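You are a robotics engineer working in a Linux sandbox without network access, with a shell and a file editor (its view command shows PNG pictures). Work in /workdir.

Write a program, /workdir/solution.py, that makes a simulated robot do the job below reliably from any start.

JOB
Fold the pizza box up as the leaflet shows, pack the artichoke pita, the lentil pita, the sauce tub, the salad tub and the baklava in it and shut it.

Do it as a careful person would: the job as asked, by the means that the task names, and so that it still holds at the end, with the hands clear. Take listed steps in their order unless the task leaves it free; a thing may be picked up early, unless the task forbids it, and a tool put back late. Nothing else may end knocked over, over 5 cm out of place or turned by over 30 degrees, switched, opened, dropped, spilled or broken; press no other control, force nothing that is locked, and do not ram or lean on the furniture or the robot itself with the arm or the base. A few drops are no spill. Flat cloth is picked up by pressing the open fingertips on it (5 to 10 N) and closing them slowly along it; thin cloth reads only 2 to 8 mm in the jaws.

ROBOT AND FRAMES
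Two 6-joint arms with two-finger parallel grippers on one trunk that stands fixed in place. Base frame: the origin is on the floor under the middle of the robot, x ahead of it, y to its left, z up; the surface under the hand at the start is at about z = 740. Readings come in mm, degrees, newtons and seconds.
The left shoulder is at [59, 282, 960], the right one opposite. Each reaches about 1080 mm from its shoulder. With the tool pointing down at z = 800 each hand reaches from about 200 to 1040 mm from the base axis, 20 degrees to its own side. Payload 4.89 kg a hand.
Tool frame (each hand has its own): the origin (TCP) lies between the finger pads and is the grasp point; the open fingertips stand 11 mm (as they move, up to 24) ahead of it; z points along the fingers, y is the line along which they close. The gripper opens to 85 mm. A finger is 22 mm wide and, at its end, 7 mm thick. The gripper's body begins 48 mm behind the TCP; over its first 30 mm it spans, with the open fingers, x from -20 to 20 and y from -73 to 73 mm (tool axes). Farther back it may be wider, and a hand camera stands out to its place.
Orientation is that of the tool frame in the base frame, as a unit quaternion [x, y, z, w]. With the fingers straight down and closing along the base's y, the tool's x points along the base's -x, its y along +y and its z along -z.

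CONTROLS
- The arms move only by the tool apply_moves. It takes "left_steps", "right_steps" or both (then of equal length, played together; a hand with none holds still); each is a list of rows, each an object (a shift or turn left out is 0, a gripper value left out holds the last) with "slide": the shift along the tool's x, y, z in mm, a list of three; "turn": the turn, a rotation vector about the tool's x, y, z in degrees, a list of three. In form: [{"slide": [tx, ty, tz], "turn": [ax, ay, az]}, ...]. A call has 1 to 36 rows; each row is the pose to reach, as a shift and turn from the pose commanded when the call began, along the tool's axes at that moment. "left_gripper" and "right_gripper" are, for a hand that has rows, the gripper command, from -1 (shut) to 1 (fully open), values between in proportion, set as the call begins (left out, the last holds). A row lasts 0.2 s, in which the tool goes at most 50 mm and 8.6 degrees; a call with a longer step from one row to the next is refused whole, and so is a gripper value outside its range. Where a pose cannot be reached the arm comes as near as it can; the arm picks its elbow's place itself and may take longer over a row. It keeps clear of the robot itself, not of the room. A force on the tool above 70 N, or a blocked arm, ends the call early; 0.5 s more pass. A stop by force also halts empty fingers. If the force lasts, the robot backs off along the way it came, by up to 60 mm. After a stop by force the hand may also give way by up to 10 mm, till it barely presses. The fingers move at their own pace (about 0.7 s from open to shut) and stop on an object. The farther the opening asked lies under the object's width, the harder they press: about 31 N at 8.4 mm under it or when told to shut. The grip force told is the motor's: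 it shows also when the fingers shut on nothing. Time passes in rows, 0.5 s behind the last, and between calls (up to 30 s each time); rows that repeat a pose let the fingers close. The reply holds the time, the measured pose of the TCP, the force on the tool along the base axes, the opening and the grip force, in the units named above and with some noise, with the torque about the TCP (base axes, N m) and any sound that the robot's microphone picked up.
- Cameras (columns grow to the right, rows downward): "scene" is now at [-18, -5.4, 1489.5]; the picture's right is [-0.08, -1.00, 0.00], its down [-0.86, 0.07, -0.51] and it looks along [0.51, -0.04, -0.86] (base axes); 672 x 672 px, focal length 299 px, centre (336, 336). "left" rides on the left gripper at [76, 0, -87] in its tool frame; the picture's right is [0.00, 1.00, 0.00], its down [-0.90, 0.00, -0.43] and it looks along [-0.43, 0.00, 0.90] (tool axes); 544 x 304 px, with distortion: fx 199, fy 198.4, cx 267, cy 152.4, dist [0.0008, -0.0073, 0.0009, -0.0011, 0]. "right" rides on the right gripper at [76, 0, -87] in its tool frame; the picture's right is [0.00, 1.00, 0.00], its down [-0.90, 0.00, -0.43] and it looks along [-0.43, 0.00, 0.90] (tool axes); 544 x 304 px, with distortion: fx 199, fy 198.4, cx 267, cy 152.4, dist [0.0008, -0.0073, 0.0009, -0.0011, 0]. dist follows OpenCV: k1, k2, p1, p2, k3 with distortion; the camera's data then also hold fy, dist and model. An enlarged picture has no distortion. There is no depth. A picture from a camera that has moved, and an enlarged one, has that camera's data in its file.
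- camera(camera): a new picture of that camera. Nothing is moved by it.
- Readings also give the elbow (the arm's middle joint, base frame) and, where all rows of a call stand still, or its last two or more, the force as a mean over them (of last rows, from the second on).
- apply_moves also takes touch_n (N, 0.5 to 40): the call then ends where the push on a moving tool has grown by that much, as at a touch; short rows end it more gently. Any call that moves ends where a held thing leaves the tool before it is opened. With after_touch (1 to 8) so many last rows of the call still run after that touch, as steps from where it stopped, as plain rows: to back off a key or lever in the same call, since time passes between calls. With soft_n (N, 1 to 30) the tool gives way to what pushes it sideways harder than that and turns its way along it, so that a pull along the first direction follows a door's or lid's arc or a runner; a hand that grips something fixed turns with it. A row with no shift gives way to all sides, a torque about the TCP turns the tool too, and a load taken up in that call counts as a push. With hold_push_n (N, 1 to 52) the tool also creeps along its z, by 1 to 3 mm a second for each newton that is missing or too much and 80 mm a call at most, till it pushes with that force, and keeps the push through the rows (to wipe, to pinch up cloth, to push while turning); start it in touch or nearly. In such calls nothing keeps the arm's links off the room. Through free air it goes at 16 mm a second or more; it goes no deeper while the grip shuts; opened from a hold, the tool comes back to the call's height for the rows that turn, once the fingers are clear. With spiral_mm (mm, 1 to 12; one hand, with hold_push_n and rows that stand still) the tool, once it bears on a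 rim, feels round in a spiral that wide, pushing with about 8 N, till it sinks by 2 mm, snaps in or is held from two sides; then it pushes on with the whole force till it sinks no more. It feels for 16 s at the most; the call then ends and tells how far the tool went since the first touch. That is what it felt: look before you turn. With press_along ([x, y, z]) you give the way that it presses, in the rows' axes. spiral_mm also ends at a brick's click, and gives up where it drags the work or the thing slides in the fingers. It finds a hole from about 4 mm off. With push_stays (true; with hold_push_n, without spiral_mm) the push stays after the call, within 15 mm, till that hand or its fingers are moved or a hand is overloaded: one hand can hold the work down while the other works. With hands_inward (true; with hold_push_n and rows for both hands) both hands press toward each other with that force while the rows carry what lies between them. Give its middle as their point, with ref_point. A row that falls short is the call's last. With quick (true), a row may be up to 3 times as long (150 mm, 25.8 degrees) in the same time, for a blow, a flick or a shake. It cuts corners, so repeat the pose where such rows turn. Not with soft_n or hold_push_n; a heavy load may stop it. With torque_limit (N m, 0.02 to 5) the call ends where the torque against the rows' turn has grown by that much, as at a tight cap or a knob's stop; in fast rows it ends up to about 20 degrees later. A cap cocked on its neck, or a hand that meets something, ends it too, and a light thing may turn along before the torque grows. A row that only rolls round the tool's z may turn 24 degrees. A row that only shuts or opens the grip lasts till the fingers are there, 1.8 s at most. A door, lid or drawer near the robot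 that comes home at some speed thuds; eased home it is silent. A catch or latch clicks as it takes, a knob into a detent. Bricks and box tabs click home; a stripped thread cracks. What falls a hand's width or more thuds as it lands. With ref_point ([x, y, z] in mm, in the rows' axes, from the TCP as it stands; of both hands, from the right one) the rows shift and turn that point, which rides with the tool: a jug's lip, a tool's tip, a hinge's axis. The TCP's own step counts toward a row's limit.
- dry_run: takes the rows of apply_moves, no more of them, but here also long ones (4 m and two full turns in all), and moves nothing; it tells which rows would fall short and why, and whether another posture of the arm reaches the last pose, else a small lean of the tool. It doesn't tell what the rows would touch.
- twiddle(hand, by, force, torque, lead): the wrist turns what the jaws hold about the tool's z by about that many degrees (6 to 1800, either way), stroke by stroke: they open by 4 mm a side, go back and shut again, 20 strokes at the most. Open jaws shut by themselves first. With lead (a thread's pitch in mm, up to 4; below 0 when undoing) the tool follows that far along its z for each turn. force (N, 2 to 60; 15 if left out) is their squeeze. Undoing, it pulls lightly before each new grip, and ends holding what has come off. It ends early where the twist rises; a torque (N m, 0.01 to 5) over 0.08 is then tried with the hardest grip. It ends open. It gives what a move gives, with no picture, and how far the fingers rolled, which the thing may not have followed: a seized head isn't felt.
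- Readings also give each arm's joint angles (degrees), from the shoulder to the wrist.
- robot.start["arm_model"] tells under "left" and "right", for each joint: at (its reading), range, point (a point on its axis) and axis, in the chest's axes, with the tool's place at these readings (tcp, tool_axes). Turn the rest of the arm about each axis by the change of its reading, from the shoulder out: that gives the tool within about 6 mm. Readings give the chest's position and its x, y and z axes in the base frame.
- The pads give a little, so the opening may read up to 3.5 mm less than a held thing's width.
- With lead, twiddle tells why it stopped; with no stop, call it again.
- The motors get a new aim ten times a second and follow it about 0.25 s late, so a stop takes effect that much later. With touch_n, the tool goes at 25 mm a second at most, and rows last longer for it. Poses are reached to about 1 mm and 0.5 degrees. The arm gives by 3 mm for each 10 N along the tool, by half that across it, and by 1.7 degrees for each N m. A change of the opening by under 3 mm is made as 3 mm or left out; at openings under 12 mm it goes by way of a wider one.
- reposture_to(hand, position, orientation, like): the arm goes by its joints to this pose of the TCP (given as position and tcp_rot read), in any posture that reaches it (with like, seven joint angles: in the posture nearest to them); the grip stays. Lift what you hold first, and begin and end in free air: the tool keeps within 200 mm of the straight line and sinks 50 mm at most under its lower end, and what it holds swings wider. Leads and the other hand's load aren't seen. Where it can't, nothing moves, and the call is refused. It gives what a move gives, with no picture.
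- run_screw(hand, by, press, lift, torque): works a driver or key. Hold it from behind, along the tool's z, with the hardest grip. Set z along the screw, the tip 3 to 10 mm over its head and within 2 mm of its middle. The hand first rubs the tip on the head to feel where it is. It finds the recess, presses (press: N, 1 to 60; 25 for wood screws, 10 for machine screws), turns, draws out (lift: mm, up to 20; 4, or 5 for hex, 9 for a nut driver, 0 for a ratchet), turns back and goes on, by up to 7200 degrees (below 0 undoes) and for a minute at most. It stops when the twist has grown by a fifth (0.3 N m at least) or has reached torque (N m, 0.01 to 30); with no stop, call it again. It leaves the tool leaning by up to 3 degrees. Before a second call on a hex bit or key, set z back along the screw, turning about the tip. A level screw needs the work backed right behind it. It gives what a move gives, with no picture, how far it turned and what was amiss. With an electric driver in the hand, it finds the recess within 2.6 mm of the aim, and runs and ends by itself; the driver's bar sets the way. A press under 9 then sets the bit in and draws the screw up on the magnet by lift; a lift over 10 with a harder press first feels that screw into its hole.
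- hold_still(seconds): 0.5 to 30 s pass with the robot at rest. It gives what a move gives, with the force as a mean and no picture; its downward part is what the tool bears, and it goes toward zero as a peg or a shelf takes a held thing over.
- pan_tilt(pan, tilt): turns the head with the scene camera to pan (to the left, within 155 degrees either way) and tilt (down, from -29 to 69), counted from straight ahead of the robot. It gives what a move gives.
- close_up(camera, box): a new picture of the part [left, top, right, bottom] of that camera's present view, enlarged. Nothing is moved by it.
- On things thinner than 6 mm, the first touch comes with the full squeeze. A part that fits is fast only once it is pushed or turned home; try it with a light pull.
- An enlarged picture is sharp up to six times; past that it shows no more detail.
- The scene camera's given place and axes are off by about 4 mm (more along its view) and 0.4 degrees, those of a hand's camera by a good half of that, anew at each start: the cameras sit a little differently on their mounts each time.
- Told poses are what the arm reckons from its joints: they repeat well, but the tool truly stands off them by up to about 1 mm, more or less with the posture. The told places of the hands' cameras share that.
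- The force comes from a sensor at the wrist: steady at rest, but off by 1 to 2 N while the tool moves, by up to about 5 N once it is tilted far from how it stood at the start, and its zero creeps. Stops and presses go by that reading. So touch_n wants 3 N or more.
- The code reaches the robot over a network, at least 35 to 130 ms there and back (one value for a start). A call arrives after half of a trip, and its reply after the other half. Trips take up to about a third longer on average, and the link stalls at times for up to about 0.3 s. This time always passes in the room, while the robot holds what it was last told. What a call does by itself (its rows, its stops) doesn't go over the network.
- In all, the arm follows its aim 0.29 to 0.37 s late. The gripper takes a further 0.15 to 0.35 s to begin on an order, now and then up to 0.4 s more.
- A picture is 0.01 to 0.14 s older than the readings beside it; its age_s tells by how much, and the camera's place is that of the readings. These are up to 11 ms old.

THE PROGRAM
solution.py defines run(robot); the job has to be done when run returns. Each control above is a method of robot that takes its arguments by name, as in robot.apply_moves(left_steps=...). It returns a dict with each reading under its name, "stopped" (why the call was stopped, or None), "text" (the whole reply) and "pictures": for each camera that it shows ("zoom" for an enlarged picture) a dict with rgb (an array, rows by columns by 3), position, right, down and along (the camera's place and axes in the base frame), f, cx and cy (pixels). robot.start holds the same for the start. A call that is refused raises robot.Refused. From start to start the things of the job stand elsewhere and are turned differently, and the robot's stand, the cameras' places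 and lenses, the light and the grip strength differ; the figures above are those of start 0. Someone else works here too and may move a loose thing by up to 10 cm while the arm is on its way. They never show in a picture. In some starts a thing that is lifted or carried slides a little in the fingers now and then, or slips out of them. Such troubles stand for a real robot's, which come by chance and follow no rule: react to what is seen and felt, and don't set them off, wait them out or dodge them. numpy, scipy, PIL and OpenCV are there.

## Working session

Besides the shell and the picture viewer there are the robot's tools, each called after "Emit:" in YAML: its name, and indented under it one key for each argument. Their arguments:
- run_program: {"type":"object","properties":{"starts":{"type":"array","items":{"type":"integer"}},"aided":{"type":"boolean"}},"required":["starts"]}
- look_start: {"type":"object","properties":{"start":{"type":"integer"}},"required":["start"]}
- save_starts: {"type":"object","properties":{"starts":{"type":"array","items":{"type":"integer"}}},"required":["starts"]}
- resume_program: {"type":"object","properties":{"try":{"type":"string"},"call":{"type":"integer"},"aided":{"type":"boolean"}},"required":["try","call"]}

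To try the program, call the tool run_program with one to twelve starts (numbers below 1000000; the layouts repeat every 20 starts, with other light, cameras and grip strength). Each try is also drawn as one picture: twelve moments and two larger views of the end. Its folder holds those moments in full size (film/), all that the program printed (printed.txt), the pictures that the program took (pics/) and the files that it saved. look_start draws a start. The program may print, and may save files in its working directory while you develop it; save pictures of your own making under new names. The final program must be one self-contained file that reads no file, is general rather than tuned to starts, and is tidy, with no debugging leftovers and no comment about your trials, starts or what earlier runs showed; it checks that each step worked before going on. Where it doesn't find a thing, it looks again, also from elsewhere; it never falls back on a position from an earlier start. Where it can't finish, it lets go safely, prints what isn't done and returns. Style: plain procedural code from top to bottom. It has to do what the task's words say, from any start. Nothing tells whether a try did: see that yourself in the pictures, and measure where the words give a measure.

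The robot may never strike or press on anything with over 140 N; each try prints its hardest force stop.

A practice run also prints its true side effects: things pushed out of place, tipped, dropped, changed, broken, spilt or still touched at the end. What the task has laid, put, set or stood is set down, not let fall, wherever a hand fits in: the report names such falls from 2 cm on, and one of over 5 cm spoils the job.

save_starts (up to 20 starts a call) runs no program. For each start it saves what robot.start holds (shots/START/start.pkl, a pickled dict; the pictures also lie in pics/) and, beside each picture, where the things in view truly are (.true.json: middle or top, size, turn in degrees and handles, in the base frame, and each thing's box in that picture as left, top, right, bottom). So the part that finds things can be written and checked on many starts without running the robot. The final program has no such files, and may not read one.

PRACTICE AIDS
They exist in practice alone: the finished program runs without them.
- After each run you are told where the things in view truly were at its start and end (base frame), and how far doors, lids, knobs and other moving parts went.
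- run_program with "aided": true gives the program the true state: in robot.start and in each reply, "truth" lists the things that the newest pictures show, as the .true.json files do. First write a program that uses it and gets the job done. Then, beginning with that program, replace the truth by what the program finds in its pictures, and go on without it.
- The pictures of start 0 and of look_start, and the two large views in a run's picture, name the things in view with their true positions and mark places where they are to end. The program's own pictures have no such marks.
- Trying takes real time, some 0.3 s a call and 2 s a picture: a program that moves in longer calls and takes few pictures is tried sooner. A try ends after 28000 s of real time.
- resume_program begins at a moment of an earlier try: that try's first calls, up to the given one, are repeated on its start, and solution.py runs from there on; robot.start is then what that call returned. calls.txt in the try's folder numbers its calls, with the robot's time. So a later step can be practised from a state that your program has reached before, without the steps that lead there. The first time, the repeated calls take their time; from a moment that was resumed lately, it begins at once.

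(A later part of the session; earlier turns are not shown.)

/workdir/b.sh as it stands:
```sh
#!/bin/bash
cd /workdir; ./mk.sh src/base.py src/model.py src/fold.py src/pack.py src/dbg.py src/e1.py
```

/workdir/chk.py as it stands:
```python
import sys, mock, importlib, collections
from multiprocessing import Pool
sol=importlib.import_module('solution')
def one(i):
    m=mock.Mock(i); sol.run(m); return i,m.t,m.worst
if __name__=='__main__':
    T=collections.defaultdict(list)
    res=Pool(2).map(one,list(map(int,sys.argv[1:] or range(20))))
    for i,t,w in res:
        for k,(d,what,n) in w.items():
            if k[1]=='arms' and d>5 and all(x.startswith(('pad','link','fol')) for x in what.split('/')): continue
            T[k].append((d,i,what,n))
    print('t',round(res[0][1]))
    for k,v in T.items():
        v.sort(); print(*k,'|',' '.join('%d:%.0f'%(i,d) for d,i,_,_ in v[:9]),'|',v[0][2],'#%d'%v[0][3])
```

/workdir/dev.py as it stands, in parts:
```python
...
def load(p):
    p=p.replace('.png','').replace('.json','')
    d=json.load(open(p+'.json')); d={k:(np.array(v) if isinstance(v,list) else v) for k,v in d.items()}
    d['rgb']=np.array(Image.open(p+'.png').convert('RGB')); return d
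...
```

Emit:
run_program:
  starts: [27,29,23,46,57,72]
  aided: true

```text
start 27: the program crashed; ended at 267 s after 120 calls; force stops 1, the hardest at 70 N; side effects: lunch box lid is still touched; picture: runs/037_start27/film.png
truly, at the start (base frame, mm): pizza box middle [399.0, 198.0, 741.0], turned -7.0 degrees; artichoke pita middle [368.0, -64.0, 753.0], turned -79.0 degrees; pizza box inside top [400.0, 199.0, 743.0], turned -7.0 degrees; lentil pita middle [548.0, -67.0, 753.0], turned 171.0 degrees; sauce tub middle [358.0, -173.0, 754.0], turned 29.0 degrees; salad tub middle [571.0, -164.0, 754.0], turned 65.0 degrees; baklava middle [241.0, 3.0, 752.0], turned -9.0 degrees; box leaflet middle [689.0, 309.0, 873.0], turned -88.0 degrees; pizza box right side middle [527.0, 182.0, 741.0], turned to 0.0 degrees (shut 90.0, open 0.0); pizza box right back ear middle [543.0, 313.0, 741.0], turned to 0.0 degrees (shut 90.0, open 0.0); pizza box back wall middle [416.0, 330.0, 741.0], turned to -0.0 degrees (shut 90.0, open 0.0); slotted comb middle [514.0, -415.0, 764.0], turned -90.0 degrees; pizza box right front ear middle [510.0, 50.0, 741.0], turned to -0.0 degrees (shut 90.0, open 0.0); pizza box right lid wing middle [550.0, 446.0, 741.0], turned to 0.0 degrees (shut 90.0, open 0.0); slotted comb middle [466.0, -415.0, 764.0], turned -90.0 degrees; comb holder middle [490.0, -415.0, 749.0], turned -90.0 degrees
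truly, at the end (base frame, mm): pizza box middle [406.0, 175.0, 742.0], turned 7.0 degrees; pizza box inside top [406.0, 177.0, 743.0], turned 7.0 degrees; lentil pita middle [548.0, -67.0, 753.0], turned 171.0 degrees; salad tub middle [571.0, -164.0, 754.0], turned 65.0 degrees; pizza box lid middle [375.0, 435.0, 741.0], turned to 0.1 degrees (shut 90.0, open 0.0); pizza box right lid wing middle [469.0, 450.0, 763.0], turned to 94.1 degrees (shut 90.0, open 0.0); pizza box left lid wing middle [257.0, 424.0, 742.0], turned to 0.5 degrees (shut 90.0, open 0.0); pizza box back wall middle [390.0, 308.0, 741.0], turned to -0.1 degrees (shut 90.0, open 0.0); pizza box left back ear middle [316.0, 265.0, 774.0], turned to 97.0 degrees (shut 90.0, open 0.0); pizza box right back ear middle [469.0, 287.0, 771.0], turned to 90.5 degrees (shut 90.0, open 0.0); pizza box lid flap middle [361.0, 556.0, 749.0], turned to 19.3 degrees (shut 90.0, open 0.0); pizza box left side middle [300.0, 163.0, 768.0], turned to 77.9 degrees (shut 90.0, open 0.0); box leaflet middle [689.0, 309.0, 873.0], turned -88.0 degrees; pizza box right side middle [510.0, 188.0, 768.0], turned to 83.1 degrees (shut 90.0, open 0.0); pizza box left front ear middle [337.0, 46.0, 772.0], turned to 54.4 degrees (shut 90.0, open 0.0); pizza box front wall middle [422.0, 43.0, 742.0], turned to 0.1 degrees (shut 90.0, open 0.0)
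truly, parts that move: pizza box right side turns from 90 (shut) to 0 (open) degrees: 0 at the start, 0 to 160.9 on the way, 83.1 at the end; pizza box right back ear turns from 90 (shut) to 0 (open) degrees: 0 at the start, -77.4 to 172 on the way, 90.5 at the end; pizza box back wall turns from 90 (shut) to 0 (open) degrees: -0 at the start, -0.6 to 89.5 on the way, -0.1 at the end; pizza box right front ear turns from 90 (shut) to 0 (open) degrees: -0 at the start, -77.5 to 20.2 on the way, 1.9 at the end; pizza box right lid wing turns from 90 (shut) to 0 (open) degrees: 0 at the start, 0 to 172 on the way, 94.1 at the end; pizza box left front ear turns from 90 (shut) to 0 (open) degrees: -0 at the start, -75 to 94 on the way, 54.4 at the end; pizza box lid turns from 90 (shut) to 0 (open) degrees: 0 at the start, -2.9 to 11.4 on the way, 0.1 at the end; pizza box front wall turns from 90 (shut) to 0 (open) degrees: -0 at the start, -3.9 to 1.3 on the way, 0.1 at the end
Traceback (most recent call last):
  File "solution.py", line 743, in run
    staged(robot, STAGES, None)
    ~~~~~~^^^^^^^^^^^^^^^^^^^^^
  File "solution.py", line 641, in staged
    fn()
    ~~^^
  File "solution.py", line 422, in make_room
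    pose = measured('right')
  File "solution.py", line 27, in measured
    return np.array(r[hand + '_position'], float), Rot.from_quat(r[hand + '_tcp_rot']).as_matrix()
                    ~^^^^^^^^^^^^^^^^^^^^
KeyError: 'right_position'

start 29: the program crashed; ended at 278 s after 122 calls; force stops 0; side effects: lunch box lid is still touched; picture: runs/037_start29/film.png
truly, at the start (base frame, mm): pizza box middle [708.0, 218.0, 741.0], turned 24.0 degrees; artichoke pita middle [701.0, -125.0, 753.0], turned -57.0 degrees; pizza box inside top [707.0, 219.0, 743.0], turned 24.0 degrees; lentil pita middle [902.0, -81.0, 753.0], turned -22.0 degrees; sauce tub middle [555.0, -202.0, 754.0], turned -31.0 degrees; salad tub middle [651.0, -234.0, 754.0], turned -158.0 degrees; baklava middle [884.0, -206.0, 752.0], turned -54.0 degrees; pizza box left side middle [591.0, 166.0, 741.0], turned to 0.0 degrees (shut 90.0, open 0.0); medium divider middle [680.0, -365.0, 782.0], turned 0.0 degrees; tall divider middle [680.0, -405.0, 790.0], turned 0.0 degrees; pizza box left front ear middle [645.0, 45.0, 741.0], turned to 0.0 degrees (shut 90.0, open 0.0); pizza box left back ear middle [537.0, 287.0, 741.0], turned to 0.0 degrees (shut 90.0, open 0.0); short divider middle [680.0, -445.0, 774.0], turned 0.0 degrees; short divider middle [680.0, -485.0, 774.0], turned 0.0 degrees; divider holder middle [680.0, -465.0, 753.0], turned -90.0 degrees; tall divider middle [680.0, -525.0, 790.0], turned 0.0 degrees
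truly, at the end (base frame, mm): pizza box middle [722.0, 74.0, 742.0], turned 3.0 degrees; pizza box inside top [722.0, 76.0, 743.0], turned 3.0 degrees; lentil pita middle [902.0, -81.0, 753.0], turned -22.0 degrees; pizza box lid middle [707.0, 335.0, 741.0], turned to 0.1 degrees (shut 90.0, open 0.0); pizza box left lid wing middle [588.0, 332.0, 742.0], turned to 0.5 degrees (shut 90.0, open 0.0); pizza box lid flap middle [700.0, 448.0, 760.0], turned to 56.5 degrees (shut 90.0, open 0.0); pizza box back wall middle [714.0, 207.0, 741.0], turned to -0.1 degrees (shut 90.0, open 0.0); pizza box right lid wing middle [802.0, 344.0, 763.0], turned to 93.4 degrees (shut 90.0, open 0.0); pizza box left side middle [616.0, 68.0, 768.0], turned to 79.5 degrees (shut 90.0, open 0.0); pizza box left front ear middle [650.0, -31.0, 773.0], turned to 94.4 degrees (shut 90.0, open 0.0); pizza box front wall middle [730.0, -59.0, 742.0], turned to 0.8 degrees (shut 90.0, open 0.0); box leaflet middle [1033.0, 215.0, 873.0], turned -90.0 degrees
truly, parts that move: pizza box left side turns from 90 (shut) to 0 (open) degrees: 0 at the start, 0 to 159.9 on the way, 79.5 at the end; pizza box left front ear turns from 90 (shut) to 0 (open) degrees: 0 at the start, -74.3 to 171.3 on the way, 94.4 at the end; pizza box left back ear turns from 90 (shut) to 0 (open) degrees: 0 at the start, -74.2 to 172 on the way, 90.8 at the end; pizza box lid turns from 90 (shut) to 0 (open) degrees: 0 at the start, -2.9 to 11.4 on the way, 0.1 at the end; pizza box back wall turns from 90 (shut) to 0 (open) degrees: -0 at the start, -0.5 to 89.4 on the way, -0.1 at the end; pizza box front wall turns from 90 (shut) to 0 (open) degrees: -0 at the start, -0.1 to 2.2 on the way, 0.8 at the end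; pizza box wall top turns from 90 (shut) to 0 (open) degrees: -0 at the start, -0 to 31.5 on the way, 12.5 at the end; pizza box inner wall turns from 90 (shut) to 0 (open) degrees: -0 at the start, -0 to 120 on the way, 62.3 at the end
Traceback (most recent call last):
  File "solution.py", line 743, in run
    staged(robot, STAGES, None)
    ~~~~~~^^^^^^^^^^^^^^^^^^^^^
  File "solution.py", line 641, in staged
    fn()
    ~~^^
  File "solution.py", line 703, in true_near_wing
    hand_over('left', 45, 230, 9, 16)
    ~~~~~~~~~^^^^^^^^^^^^^^^^^^^^^^^^
  File "solution.py", line 397, in hand_over
    follow_holder()
    ~~~~~~~~~~~~~^^
  File "solution.py", line 220, in follow_holder
    now = measured(hand)[0]
          ~~~~~~~~^^^^^^
  File "solution.py", line 27, in measured
    return np.array(r[hand + '_position'], float), Rot.from_quat(r[hand + '_tcp_rot']).as_matrix()
                    ~^^^^^^^^^^^^^^^^^^^^
KeyError: 'right_position'

start 23: the program crashed; ended at 283 s after 128 calls; force stops 0; side effects: lunch box lid is still touched; picture: runs/037_start23/film.png
truly, at the start (base frame, mm): pizza box middle [535.0, 320.0, 741.0], turned -17.0 degrees; artichoke pita middle [490.0, 16.0, 753.0], turned 85.0 degrees; pizza box inside top [536.0, 321.0, 743.0], turned -17.0 degrees; lentil pita middle [774.0, -58.0, 753.0], turned -15.0 degrees; sauce tub middle [441.0, -106.0, 754.0], turned -103.0 degrees; salad tub middle [637.0, -86.0, 754.0], turned 162.0 degrees; baklava middle [641.0, 61.0, 752.0], turned -157.0 degrees; medium divider middle [480.0, -265.0, 782.0], turned 0.0 degrees; tall divider middle [480.0, -305.0, 790.0], turned 0.0 degrees; pizza box back wall middle [575.0, 447.0, 741.0], turned to -0.0 degrees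 (shut 90.0, open 0.0); short divider middle [480.0, -345.0, 774.0], turned 0.0 degrees; pizza box left back ear middle [453.0, 484.0, 741.0], turned to 0.0 degrees (shut 90.0, open 0.0); pizza box right back ear middle [697.0, 408.0, 741.0], turned to 0.0 degrees (shut 90.0, open 0.0); pizza box inner wall middle [477.0, 136.0, 741.0], turned to 0.0 degrees (shut 90.0, open 0.0); pizza box lid middle [613.0, 569.0, 741.0], turned to 0.0 degrees (shut 90.0, open 0.0); pizza box right front ear middle [617.0, 155.0, 741.0], turned to -0.0 degrees (shut 90.0, open 0.0)
truly, at the end (base frame, mm): pizza box middle [559.0, 236.0, 742.0], turned 9.0 degrees; artichoke pita middle [495.0, 9.0, 753.0], turned 74.0 degrees; pizza box inside top [559.0, 238.0, 743.0], turned 9.0 degrees; lentil pita middle [774.0, -58.0, 753.0], turned -15.0 degrees; pizza box lid middle [516.0, 494.0, 741.0], turned to 0.1 degrees (shut 90.0, open 0.0); pizza box left lid wing middle [399.0, 478.0, 742.0], turned to 0.5 degrees (shut 90.0, open 0.0); pizza box lid flap middle [498.0, 605.0, 760.0], turned to 58.3 degrees (shut 90.0, open 0.0); pizza box back wall middle [537.0, 367.0, 741.0], turned to -0.1 degrees (shut 90.0, open 0.0); pizza box right lid wing middle [610.0, 513.0, 763.0], turned to 94.3 degrees (shut 90.0, open 0.0); pizza box left side middle [452.0, 218.0, 767.0], turned to 74.7 degrees (shut 90.0, open 0.0); pizza box right side middle [663.0, 253.0, 768.0], turned to 81.8 degrees (shut 90.0, open 0.0); pizza box left front ear middle [492.0, 99.0, 773.0], turned to 45.2 degrees (shut 90.0, open 0.0); pizza box front wall middle [581.0, 104.0, 742.0], turned to 0.1 degrees (shut 90.0, open 0.0); box leaflet middle [832.0, 280.0, 873.0], turned -91.0 degrees; pizza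 box wall top middle [586.0, 75.0, 742.0], turned to 12.9 degrees (shut 90.0, open 0.0); pizza box inner wall middle [587.0, 65.0, 768.0], turned to 60.8 degrees (shut 90.0, open 0.0)
truly, parts that move: pizza box back wall turns from 90 (shut) to 0 (open) degrees: -0 at the start, -1.2 to 0.2 on the way, -0.1 at the end; pizza box left back ear turns from 90 (shut) to 0 (open) degrees: 0 at the start, -73.6 to 149.9 on the way, 83.4 at the end; pizza box right back ear turns from 90 (shut) to 0 (open) degrees: 0 at the start, -75.8 to 172 on the way, 91.1 at the end; pizza box inner wall turns from 90 (shut) to 0 (open) degrees: 0 at the start, 0 to 117.7 on the way, 60.8 at the end; pizza box lid turns from 90 (shut) to 0 (open) degrees: 0 at the start, -0.2 to 0.1 on the way, 0.1 at the end; pizza box right front ear turns from 90 (shut) to 0 (open) degrees: -0 at the start, -75.8 to 23.3 on the way, 2 at the end; pizza box left front ear turns from 90 (shut) to 0 (open) degrees: -0 at the start, -73.6 to 86.8 on the way, 45.2 at the end; pizza box front wall turns from 90 (shut) to 0 (open) degrees: -0 at the start, -0.3 to 1.4 on the way, 0.1 at the end
Traceback (most recent call last):
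  File "solution.py", line 743, in run
    staged(robot, STAGES, None)
    ~~~~~~^^^^^^^^^^^^^^^^^^^^^
  File "solution.py", line 641, in staged
    fn()
    ~~^^
  File "solution.py", line 703, in true_near_wing
    hand_over('left', 45, 230, 9, 16)
    ~~~~~~~~~^^^^^^^^^^^^^^^^^^^^^^^^
  File "solution.py", line 397, in hand_over
    follow_holder()
    ~~~~~~~~~~~~~^^
  File "solution.py", line 220, in follow_holder
    now = measured(hand)[0]
          ~~~~~~~~^^^^^^
  File "solution.py", line 27, in measured
    return np.array(r[hand + '_position'], float), Rot.from_quat(r[hand + '_tcp_rot']).as_matrix()
                    ~^^^^^^^^^^^^^^^^^^^^
KeyError: 'right_position'

start 46: the program crashed; ended at 257 s after 117 calls; force stops 2, the hardest at 70 N; side effects: lunch box lid is still touched; picture: runs/037_start46/film.png
truly, at the start (base frame, mm): pizza box middle [433.0, 172.0, 741.0], turned 24.0 degrees; artichoke pita middle [396.0, -131.0, 753.0], turned 29.0 degrees; pizza box inside top [433.0, 173.0, 743.0], turned 24.0 degrees; lentil pita middle [560.0, -93.0, 753.0], turned 3.0 degrees; sauce tub middle [455.0, -248.0, 754.0], turned 166.0 degrees; salad tub middle [294.0, -111.0, 754.0], turned -82.0 degrees; baklava middle [566.0, -201.0, 752.0], turned 34.0 degrees; box leaflet middle [737.0, 129.0, 873.0], turned -89.0 degrees; pizza box right front ear middle [604.0, 102.0, 741.0], turned to -0.0 degrees (shut 90.0, open 0.0); pizza box right side middle [550.0, 224.0, 741.0], turned to 0.0 degrees (shut 90.0, open 0.0); pizza box front wall middle [488.0, 50.0, 741.0], turned to -0.0 degrees (shut 90.0, open 0.0); pizza box wall top middle [500.0, 22.0, 741.0], turned to -0.0 degrees (shut 90.0, open 0.0); pizza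 box inner wall middle [512.0, -4.0, 741.0], turned to 0.0 degrees (shut 90.0, open 0.0); slotted comb middle [564.0, -515.0, 764.0], turned -90.0 degrees; pizza box right back ear middle [496.0, 345.0, 741.0], turned to 0.0 degrees (shut 90.0, open 0.0); slotted comb middle [516.0, -515.0, 764.0], turned -90.0 degrees
truly, at the end (base frame, mm): pizza box middle [435.0, 91.0, 742.0], turned 4.0 degrees; lentil pita middle [560.0, -93.0, 753.0], turned 3.0 degrees; baklava middle [566.0, -201.0, 752.0], turned 34.0 degrees; pizza box lid middle [415.0, 352.0, 741.0], turned to 0.1 degrees (shut 90.0, open 0.0); pizza box right lid wing middle [510.0, 362.0, 763.0], turned to 94.1 degrees (shut 90.0, open 0.0); pizza box left lid wing middle [297.0, 346.0, 742.0], turned to 0.6 degrees (shut 90.0, open 0.0); pizza box back wall middle [425.0, 224.0, 741.0], turned to -0.1 degrees (shut 90.0, open 0.0); pizza box left back ear middle [350.0, 187.0, 772.0], turned to 92.1 degrees (shut 90.0, open 0.0); pizza box right back ear middle [503.0, 199.0, 772.0], turned to 90.8 degrees (shut 90.0, open 0.0); pizza box lid flap middle [406.0, 474.0, 748.0], turned to 18.5 degrees (shut 90.0, open 0.0); pizza box left side middle [329.0, 83.0, 768.0], turned to 80.5 degrees (shut 90.0, open 0.0); pizza box right side middle [539.0, 99.0, 768.0], turned to 82.6 degrees (shut 90.0, open 0.0); box leaflet middle [737.0, 129.0, 873.0], turned -89.0 degrees; pizza box front wall middle [445.0, -42.0, 742.0], turned to 0.3 degrees (shut 90.0, open 0.0); pizza box right front ear middle [549.0, -33.0, 768.0], turned to 1.0 degrees (shut 90.0, open 0.0); pizza box wall top middle [447.0, -70.0, 745.0], turned to 52.1 degrees (shut 90.0, open 0.0)
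truly, parts that move: pizza box right front ear turns from 90 (shut) to 0 (open) degrees: -0 at the start, -76.2 to 21.5 on the way, 1 at the end; pizza box right side turns from 90 (shut) to 0 (open) degrees: 0 at the start, 0 to 160.5 on the way, 82.6 at the end; pizza box front wall turns from 90 (shut) to 0 (open) degrees: -0 at the start, -5.2 to 2 on the way, 0.3 at the end; pizza box wall top turns from 90 (shut) to 0 (open) degrees: -0 at the start, -0 to 105.1 on the way, 52.1 at the end; pizza box inner wall turns from 90 (shut) to 0 (open) degrees: 0 at the start, 0 to 68.6 on the way, 33.7 at the end; pizza box right back ear turns from 90 (shut) to 0 (open) degrees: 0 at the start, -76.1 to 172 on the way, 90.8 at the end; pizza box left front ear turns from 90 (shut) to 0 (open) degrees: -0 at the start, -76.7 to 172 on the way, 90.2 at the end; pizza box lid turns from 90 (shut) to 0 (open) degrees: 0 at the start, -2.9 to 11.3 on the way, 0.1 at the end
Traceback (most recent call last):
  File "solution.py", line 743, in run
    staged(robot, STAGES, None)
    ~~~~~~^^^^^^^^^^^^^^^^^^^^^
  File "solution.py", line 641, in staged
    fn()
    ~~^^
  File "solution.py", line 422, in make_room
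    pose = measured('right')
  File "solution.py", line 27, in measured
    return np.array(r[hand + '_position'], float), Rot.from_quat(r[hand + '_tcp_rot']).as_matrix()
                    ~^^^^^^^^^^^^^^^^^^^^
KeyError: 'right_position'

start 57: the program crashed; ended at 256 s after 121 calls; force stops 1, the hardest at 70 N; side effects: lunch box lid is still touched; picture: runs/037_start57/film.png
truly, at the start (base frame, mm): pizza box middle [473.0, 303.0, 741.0], turned 9.0 degrees; artichoke pita middle [312.0, -40.0, 753.0], turned -105.0 degrees; pizza box inside top [472.0, 305.0, 743.0], turned 9.0 degrees; lentil pita middle [549.0, 27.0, 753.0], turned 178.0 degrees; sauce tub middle [326.0, -154.0, 754.0], turned 28.0 degrees; salad tub middle [429.0, -34.0, 754.0], turned 99.0 degrees; baklava middle [652.0, -83.0, 752.0], turned 173.0 degrees; box leaflet middle [745.0, 224.0, 873.0], turned -91.0 degrees; pizza box right side middle [599.0, 324.0, 741.0], turned to 0.0 degrees (shut 90.0, open 0.0); pizza box right back ear middle [577.0, 455.0, 741.0], turned to 0.0 degrees (shut 90.0, open 0.0); pizza box back wall middle [451.0, 435.0, 741.0], turned to -0.0 degrees (shut 90.0, open 0.0); pizza box right front ear middle [621.0, 193.0, 741.0], turned to -0.0 degrees (shut 90.0, open 0.0); pizza box front wall middle [494.0, 172.0, 741.0], turned to -0.0 degrees (shut 90.0, open 0.0); medium divider middle [380.0, -315.0, 782.0], turned 0.0 degrees; pizza box wall top middle [499.0, 142.0, 741.0], turned to -0.0 degrees (shut 90.0, open 0.0); pizza box right lid wing middle [546.0, 584.0, 741.0], turned to 0.0 degrees (shut 90.0, open 0.0)
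truly, at the end (base frame, mm): pizza box middle [456.0, 210.0, 742.0], turned 6.0 degrees; pizza box inside top [456.0, 212.0, 743.0], turned 6.0 degrees; pizza box lid middle [429.0, 470.0, 741.0], turned to 0.1 degrees (shut 90.0, open 0.0); pizza box left lid wing middle [311.0, 461.0, 742.0], turned to 0.5 degrees (shut 90.0, open 0.0); pizza box lid flap middle [417.0, 583.0, 760.0], turned to 56.2 degrees (shut 90.0, open 0.0); pizza box back wall middle [442.0, 343.0, 741.0], turned to -0.1 degrees (shut 90.0, open 0.0); pizza box right lid wing middle [524.0, 483.0, 763.0], turned to 93.8 degrees (shut 90.0, open 0.0); pizza box right back ear middle [521.0, 319.0, 771.0], turned to 93.2 degrees (shut 90.0, open 0.0); pizza box left side middle [350.0, 199.0, 768.0], turned to 78.9 degrees (shut 90.0, open 0.0); pizza box right side middle [561.0, 221.0, 768.0], turned to 83.0 degrees (shut 90.0, open 0.0); pizza box left front ear middle [386.0, 82.0, 772.0], turned to 54.5 degrees (shut 90.0, open 0.0); pizza box front wall middle [470.0, 77.0, 742.0], turned to 0.1 degrees (shut 90.0, open 0.0); pizza box wall top middle [474.0, 48.0, 742.0], turned to 6.8 degrees (shut 90.0, open 0.0); pizza box inner wall middle [474.0, 41.0, 768.0], turned to 74.8 degrees (shut 90.0, open 0.0); box leaflet middle [745.0, 224.0, 873.0], turned -91.0 degrees
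truly, parts that move: pizza box right side turns from 90 (shut) to 0 (open) degrees: 0 at the start, 0 to 160.7 on the way, 83 at the end; pizza box right back ear turns from 90 (shut) to 0 (open) degrees: 0 at the start, -76.8 to 172 on the way, 93.2 at the end; pizza box back wall turns from 90 (shut) to 0 (open) degrees: -0 at the start, -0.6 to 89.3 on the way, -0.1 at the end; pizza box right front ear turns from 90 (shut) to 0 (open) degrees: -0 at the start, -76.9 to 19.3 on the way, 1.8 at the end; pizza box front wall turns from 90 (shut) to 0 (open) degrees: -0 at the start, -2.1 to 2.2 on the way, 0.1 at the end; pizza box wall top turns from 90 (shut) to 0 (open) degrees: -0 at the start, -0 to 19.2 on the way, 6.8 at the end; pizza box right lid wing turns from 90 (shut) to 0 (open) degrees: 0 at the start, 0 to 172 on the way, 93.8 at the end; pizza box left front ear turns from 90 (shut) to 0 (open) degrees: -0 at the start, -74.7 to 94 on the way, 54.5 at the end
Traceback (most recent call last):
  File "solution.py", line 743, in run
    staged(robot, STAGES, None)
    ~~~~~~^^^^^^^^^^^^^^^^^^^^^
  File "solution.py", line 641, in staged
    fn()
    ~~^^
  File "solution.py", line 703, in true_near_wing
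    hand_over('left', 45, 230, 9, 16)
    ~~~~~~~~~^^^^^^^^^^^^^^^^^^^^^^^^
  File "solution.py", line 397, in hand_over
    follow_holder()
    ~~~~~~~~~~~~~^^
  File "solution.py", line 220, in follow_holder
    now = measured(hand)[0]
          ~~~~~~~~^^^^^^
  File "solution.py", line 27, in measured
    return np.array(r[hand + '_position'], float), Rot.from_quat(r[hand + '_tcp_rot']).as_matrix()
                    ~^^^^^^^^^^^^^^^^^^^^
KeyError: 'right_position'

start 72: the program crashed; ended at 256 s after 119 calls; force stops 1, the hardest at 70 N; side effects: lunch box lid is still touched; picture: runs/037_start72/film.png
truly, at the start (base frame, mm): pizza box middle [391.0, 146.0, 741.0], turned -4.0 degrees; artichoke pita middle [347.0, -141.0, 753.0], turned 177.0 degrees; pizza box inside top [391.0, 148.0, 743.0], turned -4.0 degrees; lentil pita middle [505.0, -127.0, 753.0], turned 37.0 degrees; sauce tub middle [319.0, -222.0, 754.0], turned 22.0 degrees; salad tub middle [473.0, -237.0, 754.0], turned -52.0 degrees; baklava middle [435.0, -334.0, 752.0], turned 81.0 degrees; box leaflet middle [680.0, 158.0, 873.0], turned -91.0 degrees; pizza box right side middle [518.0, 137.0, 741.0], turned to 0.0 degrees (shut 90.0, open 0.0); slotted comb middle [514.0, -515.0, 764.0], turned -90.0 degrees; pizza box right front ear middle [509.0, 5.0, 741.0], turned to -0.0 degrees (shut 90.0, open 0.0); comb holder middle [490.0, -515.0, 749.0], turned -90.0 degrees; slotted comb middle [466.0, -515.0, 764.0], turned -90.0 degrees; pizza box right back ear middle [528.0, 269.0, 741.0], turned to 0.0 degrees (shut 90.0, open 0.0); pizza box front wall middle [381.0, 13.0, 741.0], turned to -0.0 degrees (shut 90.0, open 0.0); pizza box back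 wall middle [400.0, 279.0, 741.0], turned to -0.0 degrees (shut 90.0, open 0.0)
truly, at the end (base frame, mm): pizza box middle [377.0, 52.0, 742.0], turned 2.0 degrees; lentil pita middle [506.0, -127.0, 753.0], turned 37.0 degrees; salad tub middle [473.0, -237.0, 754.0], turned -52.0 degrees; pizza box lid middle [369.0, 313.0, 741.0], turned to 0.1 degrees (shut 90.0, open 0.0); pizza box right lid wing middle [464.0, 320.0, 763.0], turned to 93.8 degrees (shut 90.0, open 0.0); pizza box left lid wing middle [251.0, 313.0, 742.0], turned to 0.6 degrees (shut 90.0, open 0.0); pizza box back wall middle [373.0, 185.0, 741.0], turned to -0.1 degrees (shut 90.0, open 0.0); pizza box left back ear middle [297.0, 152.0, 772.0], turned to 91.0 degrees (shut 90.0, open 0.0); pizza box right back ear middle [450.0, 157.0, 772.0], turned to 91.4 degrees (shut 90.0, open 0.0); pizza box lid flap middle [365.0, 435.0, 749.0], turned to 19.1 degrees (shut 90.0, open 0.0); pizza box left side middle [271.0, 49.0, 768.0], turned to 81.3 degrees (shut 90.0, open 0.0); pizza box right side middle [482.0, 55.0, 768.0], turned to 81.8 degrees (shut 90.0, open 0.0); box leaflet middle [680.0, 158.0, 873.0], turned -91.0 degrees; pizza box front wall middle [381.0, -81.0, 742.0], turned to 0.4 degrees (shut 90.0, open 0.0); pizza box right front ear middle [485.0, -77.0, 768.0], turned to 1.8 degrees (shut 90.0, open 0.0); pizza box wall top middle [382.0, -110.0, 745.0], turned to 52.6 degrees (shut 90.0, open 0.0)
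truly, parts that move: pizza box right side turns from 90 (shut) to 0 (open) degrees: 0 at the start, 0 to 160.7 on the way, 81.8 at the end; pizza box right front ear turns from 90 (shut) to 0 (open) degrees: -0 at the start, -76.9 to 18.4 on the way, 1.8 at the end; pizza box right back ear turns from 90 (shut) to 0 (open) degrees: 0 at the start, -76.9 to 172 on the way, 91.4 at the end; pizza box front wall turns from 90 (shut) to 0 (open) degrees: -0 at the start, -5.5 to 2.2 on the way, 0.4 at the end; pizza box back wall turns from 90 (shut) to 0 (open) degrees: -0 at the start, -0.7 to 89.9 on the way, -0.1 at the end; pizza box left front ear turns from 90 (shut) to 0 (open) degrees: -0 at the start, -77.5 to 149.4 on the way, 91.2 at the end; pizza box lid turns from 90 (shut) to 0 (open) degrees: 0 at the start, -2.9 to 11.3 on the way, 0.1 at the end; pizza box wall top turns from 90 (shut) to 0 (open) degrees: -0 at the start, -0 to 106 on the way, 52.6 at the end
Traceback (most recent call last):
  File "solution.py", line 743, in run
    staged(robot, STAGES, None)
    ~~~~~~^^^^^^^^^^^^^^^^^^^^^
  File "solution.py", line 641, in staged
    fn()
    ~~^^
  File "solution.py", line 422, in make_room
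    pose = measured('right')
  File "solution.py", line 27, in measured
    return np.array(r[hand + '_position'], float), Rot.from_quat(r[hand + '_tcp_rot']).as_matrix()
                    ~^^^^^^^^^^^^^^^^^^^^
KeyError: 'right_position'
```

```bash
cd /workdir; sed -E 's/\[ +/[/g; s/ +/ /g' runs/037_start72/log.txt | cut -c1-230 | head -60
```

```text
== look from call 0
look box 391,146,741 y-4 t0
== place from call 3
slid t13 l[17.9 224.4 28.5] F[6.4 -0.1 15.3] w0/13 r[-37.9 -36.7 29. ] F[2.8 -2.8 10.3] w0/13 box 377,152,741 y-2 t0
look box 376,152,741 y-2 t0
== far from call 9
edge 10.0 t27 l[139.3 11. 28.9] F[19.5 -2. 0.1] w35/10 box 376,152,741 y-2 t0
pried t30 l[113.7 11.4 73.3] F[11.5 -1.1 9.9] w33/6 rs=60 box 376,152,741 y-2 t0
flat t34 l[50.9 10.9 42.3] F[6.6 -1.2 19.4] w32/4 r[-48.7 1. 28.7] F[-6.7 -7. 44.9] w0/13 rbe=-77 rfe=-77 rs=161 box 376,152,741 y-2 t0
look rbe=-37 box 376,152,741 y-2 t0
== near from call 19
 #22 right hand out of reach, approached as far as the arm can: row 1 (row 1: the arm would meet the robot's body; short by 5.0 mm and 0.0 degrees)
edge 10.0 t51 r[-151.9 -10.6 32.4] F[0.2 -0.3 -0.3] w30/0 rbe=-37 rfe=-37 rs=85 box 376,152,741 y-2 t0
edge 16.7 t53 r[-135.8 -11. 27.9] F[-26.2 -1.4 7.5] w36/13 rbe=-37 rfe=-37 rs=85 box 379,152,741 y-2 t0
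pried t56 r[-109.2 -11.5 72.6] F[-19.8 -4.8 22. ] w35/11 ls=58 rbe=-37 rfe=-37 rs=85 box 380,152,741 y-2 t0
flat t61 r[-47.1 -11.7 42. ] F[-9.4 -3. 20.9] w33/6 l[52.8 -3.9 27.9] F[11.7 1.2 43. ] w0/13 lbe=-77 lfe=-78 ls=161 rbe=-37 rfe=-37 rs=85 box 380,152,741 y-2 t0
look lbe=-38 lfe=-38 ls=85 rbe=-37 box 374,153,741 y-2 t0
== ear1 from call 30
squeezed t80 l[99.3 -74.1 57.7] F[3.4 -13.2 13. ] w3/0 lfe=-38 ls=85 rbe=-37 rfe=15 rs=94 wt=2 box 346,171,741 y8 t0
== ear2 from call 37
squeezed t93 r[-102.9 -86.7 53.9] F[-12.6 -3.3 3.3] w23/22 lfe=149 ls=94 rbe=-36 rs=82 box 347,169,741 y8 t0
look lfe=92 ls=86 rbe=-36 box 347,168,741 y8 t0
== front from call 47
edge 9.0 t112 r[-0.4 -226.2 24.8] F[-2.3 -27.8 9.5] w0/13 lbe=-38 lfe=92 ls=86 rs=84 box 348,168,742 y8 t0
edge 5.7 t113 r[-0.3 -226.5 24.8] F[-1. -19.2 7.9] w0/14 lbe=-38 lfe=92 ls=86 rs=84 box 348,168,742 y8 t0
pried t116 r[-0.4 -198.1 71.1] F[-0. -8.7 8.2] w0/13 iw=51 lbe=-38 lfe=92 ls=86 rs=84 wt=14 box 348,168,742 y8 t0
iron t120 r[-0.1 -171.1 39.4] F[-0.1 -7.2 0.7] w0/13 l[0.1 -119.1 28.3] F[-7.2 2.7 50.6] w0/14 iw=66 lbe=-38 lfe=92 ls=86 rs=84 wt=64 box 348,168,742 y8 t0
iron t128 r[0. -155.6 37.1] F[-0.3 -4.5 3.6] w0/13 l[0.1 20.4 28.3] F[-7.2 -1.1 50.1] w0/13 iw=55 lbe=-38 lfe=92 ls=86 rs=84 wt=106 box 348,168,741 y8 t0
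== raise from call 59
edge 9.0 t131 r[0.2 -169.2 25.9] F[-1.8 -25.6 10.9] w0/13 iw=33 lbe=-38 lfe=91 ls=86 rs=84 wt=92 box 349,169,741 y8 t0
pried t133 r[-0.4 -149.3 57.8] F[0.2 -3.1 0.5] w0/13 fw=2 iw=44 lbe=-38 lfe=91 ls=86 rs=84 wt=85 box 349,171,741 y8 t0
upright t135 r[0.3 -120.5 59. ] F[0.4 -1. 1. ] w0/13 fw=2 iw=53 lbe=-38 lfe=91 ls=86 rs=84 wt=96 box 349,171,741 y8 t0
down t142 r[-0. -87.8 29.5] F[-0. -0.3 0.7] w36/0 iw=33 lbe=-38 lfe=91 ls=86 rs=84 wt=53 box 349,170,741 y8 t0
== tuck from call 64
pull t145 r[0.4 -99.6 30.8] F[0. 0.1 0.2] w0/18 l[0.8 22.2 28.3] F[-5.2 4.3 49.9] w0/13 iw=33 lbe=-38 lfe=91 ls=86 rs=84 wt=53 box 349,170,741 y8 t0
open t150 r[1.2 -100.7 94.9] F[0.1 -0.3 -0.2] w30/0 iw=33 lbe=-38 lfe=91 ls=86 rs=84 wt=53 box 349,170,741 y8 t0
look iw=33 lbe=-38 lfe=91 ls=86 rbe=-36 wt=53 box 349,170,741 y8 t0
== carry from call 72
slid t165 l[89.7 79.3 28.1] F[-1.6 6.8 14.4] w0/13 r[-18.9 -161.6 28.9] F[-1.3 2.7 12.5] w0/14 iw=33 lfe=91 ls=86 rbe=-36 wt=53 box 375,53,741 y2 t0
look iw=33 lbe=-38 lfe=91 ls=86 rbe=-36 wt=53 box 375,52,742 y1 t0
== ear3 from call 78
squeezed t182 l[98.6 85.3 53.7] F[0.3 -0.5 1.6] w8/17 iw=33 lbe=-38 lfe=91 ls=86 rbe=172 rs=90 wt=53 box 375,53,741 y1 t0
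== ear4 from call 85
squeezed t195 r[-99.3 70.1 53.3] F[-2.2 0.7 -0.7] w9/18 lbe=172 lfe=91 ls=88 rbe=92 rs=82 box 377,51,742 y2 t0
look iw=33 lbe=91 lfe=91 ls=81 rbe=92 wt=53 box 377,51,742 y2 t0
== back from call 95
edge 9.0 t210 l[-18.7 415.8 26. ] F[0.4 30.2 1.4] w0/13 lbe=91 ls=81 lf=2 rbe=92 rs=82 box 376,51,742 y2 t0
edge 4.9 t211 l[-18.7 416.1 25.6] F[1.9 18.8 1. ] w0/13 lbe=91 ls=81 lf=2 rbe=92 rs=82 box 376,51,742 y2 t0
pried t213 l[-18.9 404. 55.8] F[0.7 13.8 6.7] w0/13 lbe=91 ls=81 lf=44 rbe=92 rs=82 box 376,51,742 y2 t0
 #101 stopped in row 9 (left hand): the force on the tool passed its limit at 70 N (the readings are from after the stop); the commanded pose is now the measured one
under t215 l[-18.8 430.8 26.4] F[-0.6 -1. 1.7] w0/18 stopped in row 9 (left hand): the force on the tool passed its limit a lbe=91 ls=81 lf=18 rbe=92 rs=82 box 376,51,742 y2 t0
up t226 l[-1.6 75.8 290.7] F[-0.2 0.3 -0.7] w0/14 bw=90 lbe=91 lfe=91 ls=81 l=11 lf=21 rbe=91 rs=82 box 377,51,741 y2 t0
glance back wall bw=21 iw=33 lbe=91 lfe=91 ls=81 rbe=91 rs=82 wt=53 box 377,51,741 y2 t0
== lay from call 107
== wing1 from call 113
edge 10.0 t247 l[127.5 234.5 28.2] F[20.4 -1.8 -0.6] w34/10 lbe=91 ls=81 lf=19 rbe=91 box 377,52,742 y2 t0
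pried t249 l[106.7 234.8 65.6] F[12.8 1. 9.7] w33/7 lbe=91 ls=81 lf=19 rbe=91 rlw=58 box 377,52,742 y2 t0
flat t254 l[51.4 234.4 34.9] F[1.3 -1.7 7. ] w31/1 r[-48.5 227.1 28.3] F[-7.4 -10.9 45. ] w0/13 lbe=91 ls=81 lf=19 rbe=91 rlw=172 rs=82 box 377,52,742 y2 t0
glance far wing lbe=91 ls=81 lf=19 rbe=91 rlw=94 rs=82 box 377,52,742 y2 t0
== room from call 119
```

```bash
cd /workdir; for s in 29 57 46; do echo "--- $s"; sed -E 's/\[ +/[/g; s/ +/ /g; s/ (lbe|rbe|lfe|ls|rs)=-?[0-9]+//g' runs/037_start$s/log.txt | cut -c1-200 | awk '/== place/,/== far/ {print} /== ear1/,/== tuck/ {print} /#[0-9]/ {print}' | grep -v '^==' | uniq; done; grep -h '#' runs/037_start2[37]/log.txt | cut -c1-200; grep -h -A2 '== place' runs/037_start2[37]/log.txt | cut -c1-200; cat places.json | python3 -c "import json,sys; d=json.load(sys.stdin); print([[round(x) for x in d[k][0]] for k in ('9','17','6','3','7')])"
```

```text
--- 29
slid t13 l[131.9 135.6 28.1] F[-2.3 4.5 12.8] w0/15 r[-36.9 -69.4 29.1] F[0.6 0.6 9. ] w0/16 box 725,186,741 y9 t0
look box 725,186,741 y9 t0
squeezed t87 l[99.5 -69.6 56.1] F[1.9 -0.1 5.9] w30/11 rfe=10 wt=2 box 678,199,743 y23 t1
 #41 stopped in row 1 (right hand): the held thing left the tool; the commanded pose is now the measured one
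squeezed t103 r[-99.3 -85.6 54.4] F[-4.7 1.8 6.3] w7/7 rfe=4 box 700,217,741 y17 t0
look box 700,217,741 y17 t0
edge 9.0 t121 r[-0.6 -226.9 24.5] F[-1.9 -21. 6.1] w0/16 rfe=4 box 700,217,742 y17 t0
pried t124 r[-0.3 -197.4 71.3] F[-1.5 -8.7 9.8] w0/16 iw=56 rfe=4 wt=11 box 700,217,742 y17 t0
iron t128 r[1.4 -181.5 35.9] F[1.4 -28.8 -4.9] w0/16 l[2.4 -115.7 28. ] F[-6.7 13.6 49.8] w0/16 iw=65 rfe=5 wt=30 box 701,222,742 y17 t0
iron t137 r[3.5 -154.6 36.7] F[1. -8.9 3.9] w0/16 l[3.9 25.6 28.1] F[-8.6 3. 49.5] w0/16 iw=112 rfe=2 wt=32 box 699,232,741 y17 t0
edge 9.0 t140 r[3.2 -162.7 24.4] F[-2. -12.4 6.3] w0/16 iw=80 rfe=2 wt=19 box 699,232,741 y17 t0
edge 10.9 t141 r[3.2 -162.5 24.5] F[-2. -15.7 6.6] w0/16 iw=80 rfe=2 wt=19 box 699,232,741 y17 t0
pried t143 r[2.5 -145.5 54.7] F[-0.6 -4.5 0.6] w0/16 fw=2 iw=100 rfe=2 wt=24 box 699,232,741 y17 t0
upright t145 r[4.2 -117. 57.6] F[0.1 -1.3 1.8] w0/16 fw=2 iw=120 rfe=2 wt=26 box 699,232,741 y17 t0
down t153 r[4.4 -84.9 27.7] F[-0.5 -0.2 0.6] w36/0 iw=62 rfe=2 wt=12 box 700,232,741 y17 t0
--- 57
slid t10 l[43. 223.4 28.2] F[1.7 2.7 13.7] w0/32 r[-68. -19.2 29. ] F[5.6 -1.5 8.4] w0/32 box 454,311,741 y7 t0
look box 453,310,741 y7 t0
squeezed t75 l[98. -70.4 53.6] F[0. -0.5 -0.9] w4/0 rfe=14 wt=2 box 406,325,742 y21 t0
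 #37 stopped in row 7 (left hand): the force on the tool passed its limit at 70 N (the readings are from after the stop); the commanded pose is now the measured one
squeezed t87 r[-99.2 -86.3 51.9] F[0.4 0.6 0.2] w4/0 rfe=4 box 434,352,742 y10 t0
look box 434,353,742 y10 t0
edge 9.0 t104 r[0.3 -226. 24.7] F[-1.2 -25. 10.1] w0/32 rfe=3 box 434,354,742 y10 t0
pried t106 r[0.3 -196.4 70.7] F[0.8 -9.8 12.2] w0/32 iw=57 rfe=3 wt=9 box 435,354,742 y10 t0
iron t111 r[0.3 -170.6 37.8] F[0.7 -5.1 0.4] w0/32 l[-0.3 -118.6 28.4] F[-7.3 4. 47.8] w0/32 iw=113 rfe=2 wt=19 box 435,354,742 y10 t0
iron t120 r[1.1 -154.6 34.9] F[0. -2.8 3.2] w0/32 l[0.9 22. 28.4] F[-9.5 -1.2 48.2] w0/31 iw=147 rfe=2 wt=14 box 435,355,741 y10 t0
edge 9.0 t124 r[2.3 -170.7 24.8] F[-1. -30.4 10.4] w0/31 iw=92 rfe=2 wt=10 box 436,359,741 y10 t0
edge 4.9 t125 r[2.3 -170.9 24.7] F[-0.1 -18.5 8.1] w0/32 iw=92 rfe=2 wt=10 box 436,359,741 y10 t0
pried t127 r[0.2 -152.6 57.9] F[1.2 -2. 0.3] w0/31 fw=2 iw=111 rfe=2 wt=11 box 436,359,741 y10 t0
upright t129 r[2. -117. 58.3] F[1.1 -0.8 1.5] w0/32 iw=133 rfe=2 wt=12 box 436,359,741 y10 t0
down t136 r[2.2 -84.3 28. ] F[-0. 0.3 0.1] w36/0 iw=75 rfe=2 wt=7 box 436,359,741 y10 t0
--- 46
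slid t12 l[132.3 198.3 28.2] F[-4.8 5.1 16.1] w0/18 r[-35.9 -6.6 29. ] F[1.3 -2.8 9.6] w0/18 box 432,187,741 y11 t0
look box 432,187,742 y11 t0
squeezed t82 l[99.4 -76.5 62.2] F[3.9 -18.7 18. ] w21/18 rfe=14 wt=2 box 404,198,741 y19 t0
 #37 stopped in row 7 (left hand): the force on the tool passed its limit at 70 N (the readings are from after the stop); the commanded pose is now the measured one
squeezed t96 r[-97.7 -85.6 53.4] F[-0.4 -0.8 2.7] w7/8 box 419,203,743 y19 t1
look box 419,205,742 y18 t0
edge 9.0 t113 r[0.4 -226.7 24.5] F[-1.2 -24.6 6.3] w0/18 box 419,205,742 y18 t0
pried t116 r[0.5 -196.5 71. ] F[-1.7 -9.7 12.4] w0/18 iw=58 wt=9 box 420,205,742 y18 t0
iron t120 r[0.7 -171. 38.4] F[-0.2 -7.7 1.9] w0/18 l[0.4 -119.1 28.2] F[-6.8 4.5 49.9] w0/18 iw=69 wt=64 box 420,205,742 y18 t1
iron t130 r[1.5 -156.6 36.1] F[-0.9 -4.5 3.9] w0/18 l[1.2 20.9 28.4] F[-2.9 -0.2 48.4] w0/18 iw=57 wt=105 box 420,206,741 y18 t0
edge 9.0 t133 r[1.3 -169.4 25.4] F[-3.1 -22.3 9.6] w0/18 iw=34 wt=91 box 420,206,741 y18 t0
pried t135 r[0.9 -150.1 56.9] F[0.4 -2.7 -0.1] w0/18 fw=2 iw=44 wt=84 box 420,207,741 y18 t0
upright t136 r[0.7 -121.4 58.4] F[-0.5 -1. 1.3] w0/18 fw=2 iw=55 wt=95 box 420,207,741 y18 t0
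down t144 r[0.9 -88.9 28.7] F[-0.2 -0.3 -0.1] w36/0 iw=34 wt=52 box 420,207,741 y18 t0
 #99 stopped in row 9 (left hand): the force on the tool passed its limit at 70 N (the readings are from after the stop); the commanded pose is now the measured one
  #42 stopped in row 1 (right hand): the held thing left the tool; the commanded pose is now the measured one
  #38 stopped in row 7 (left hand): the force on the tool passed its limit at 70 N (the readings are from after the stop); the commanded pose is now the measured one
== place from call 3
slid t12 l[-31.1 239.4  28. ] F[ 5.2  1.8 11.9] w0/33 r[-29.3 -25.7  28.6] F[-2.1 -0.1  9.8] w0/29   box 527,338,741 y-11 t0
look  box 527,338,741 y-11 t0
--
== place from call 3
slid t14 l[ -5.9 299.1  28.5] F[ 9.6 -0.9 17.1] w0/16 r[-49.3  36.8  28.3] F[ 2.8 -1.4 10.4] w0/16   box 381,265,741 y-3 t0
look  box 381,265,742 y-3 t0
[[724, 179], [428, 314], [424, 192], [522, 343], [376, 281]]
```

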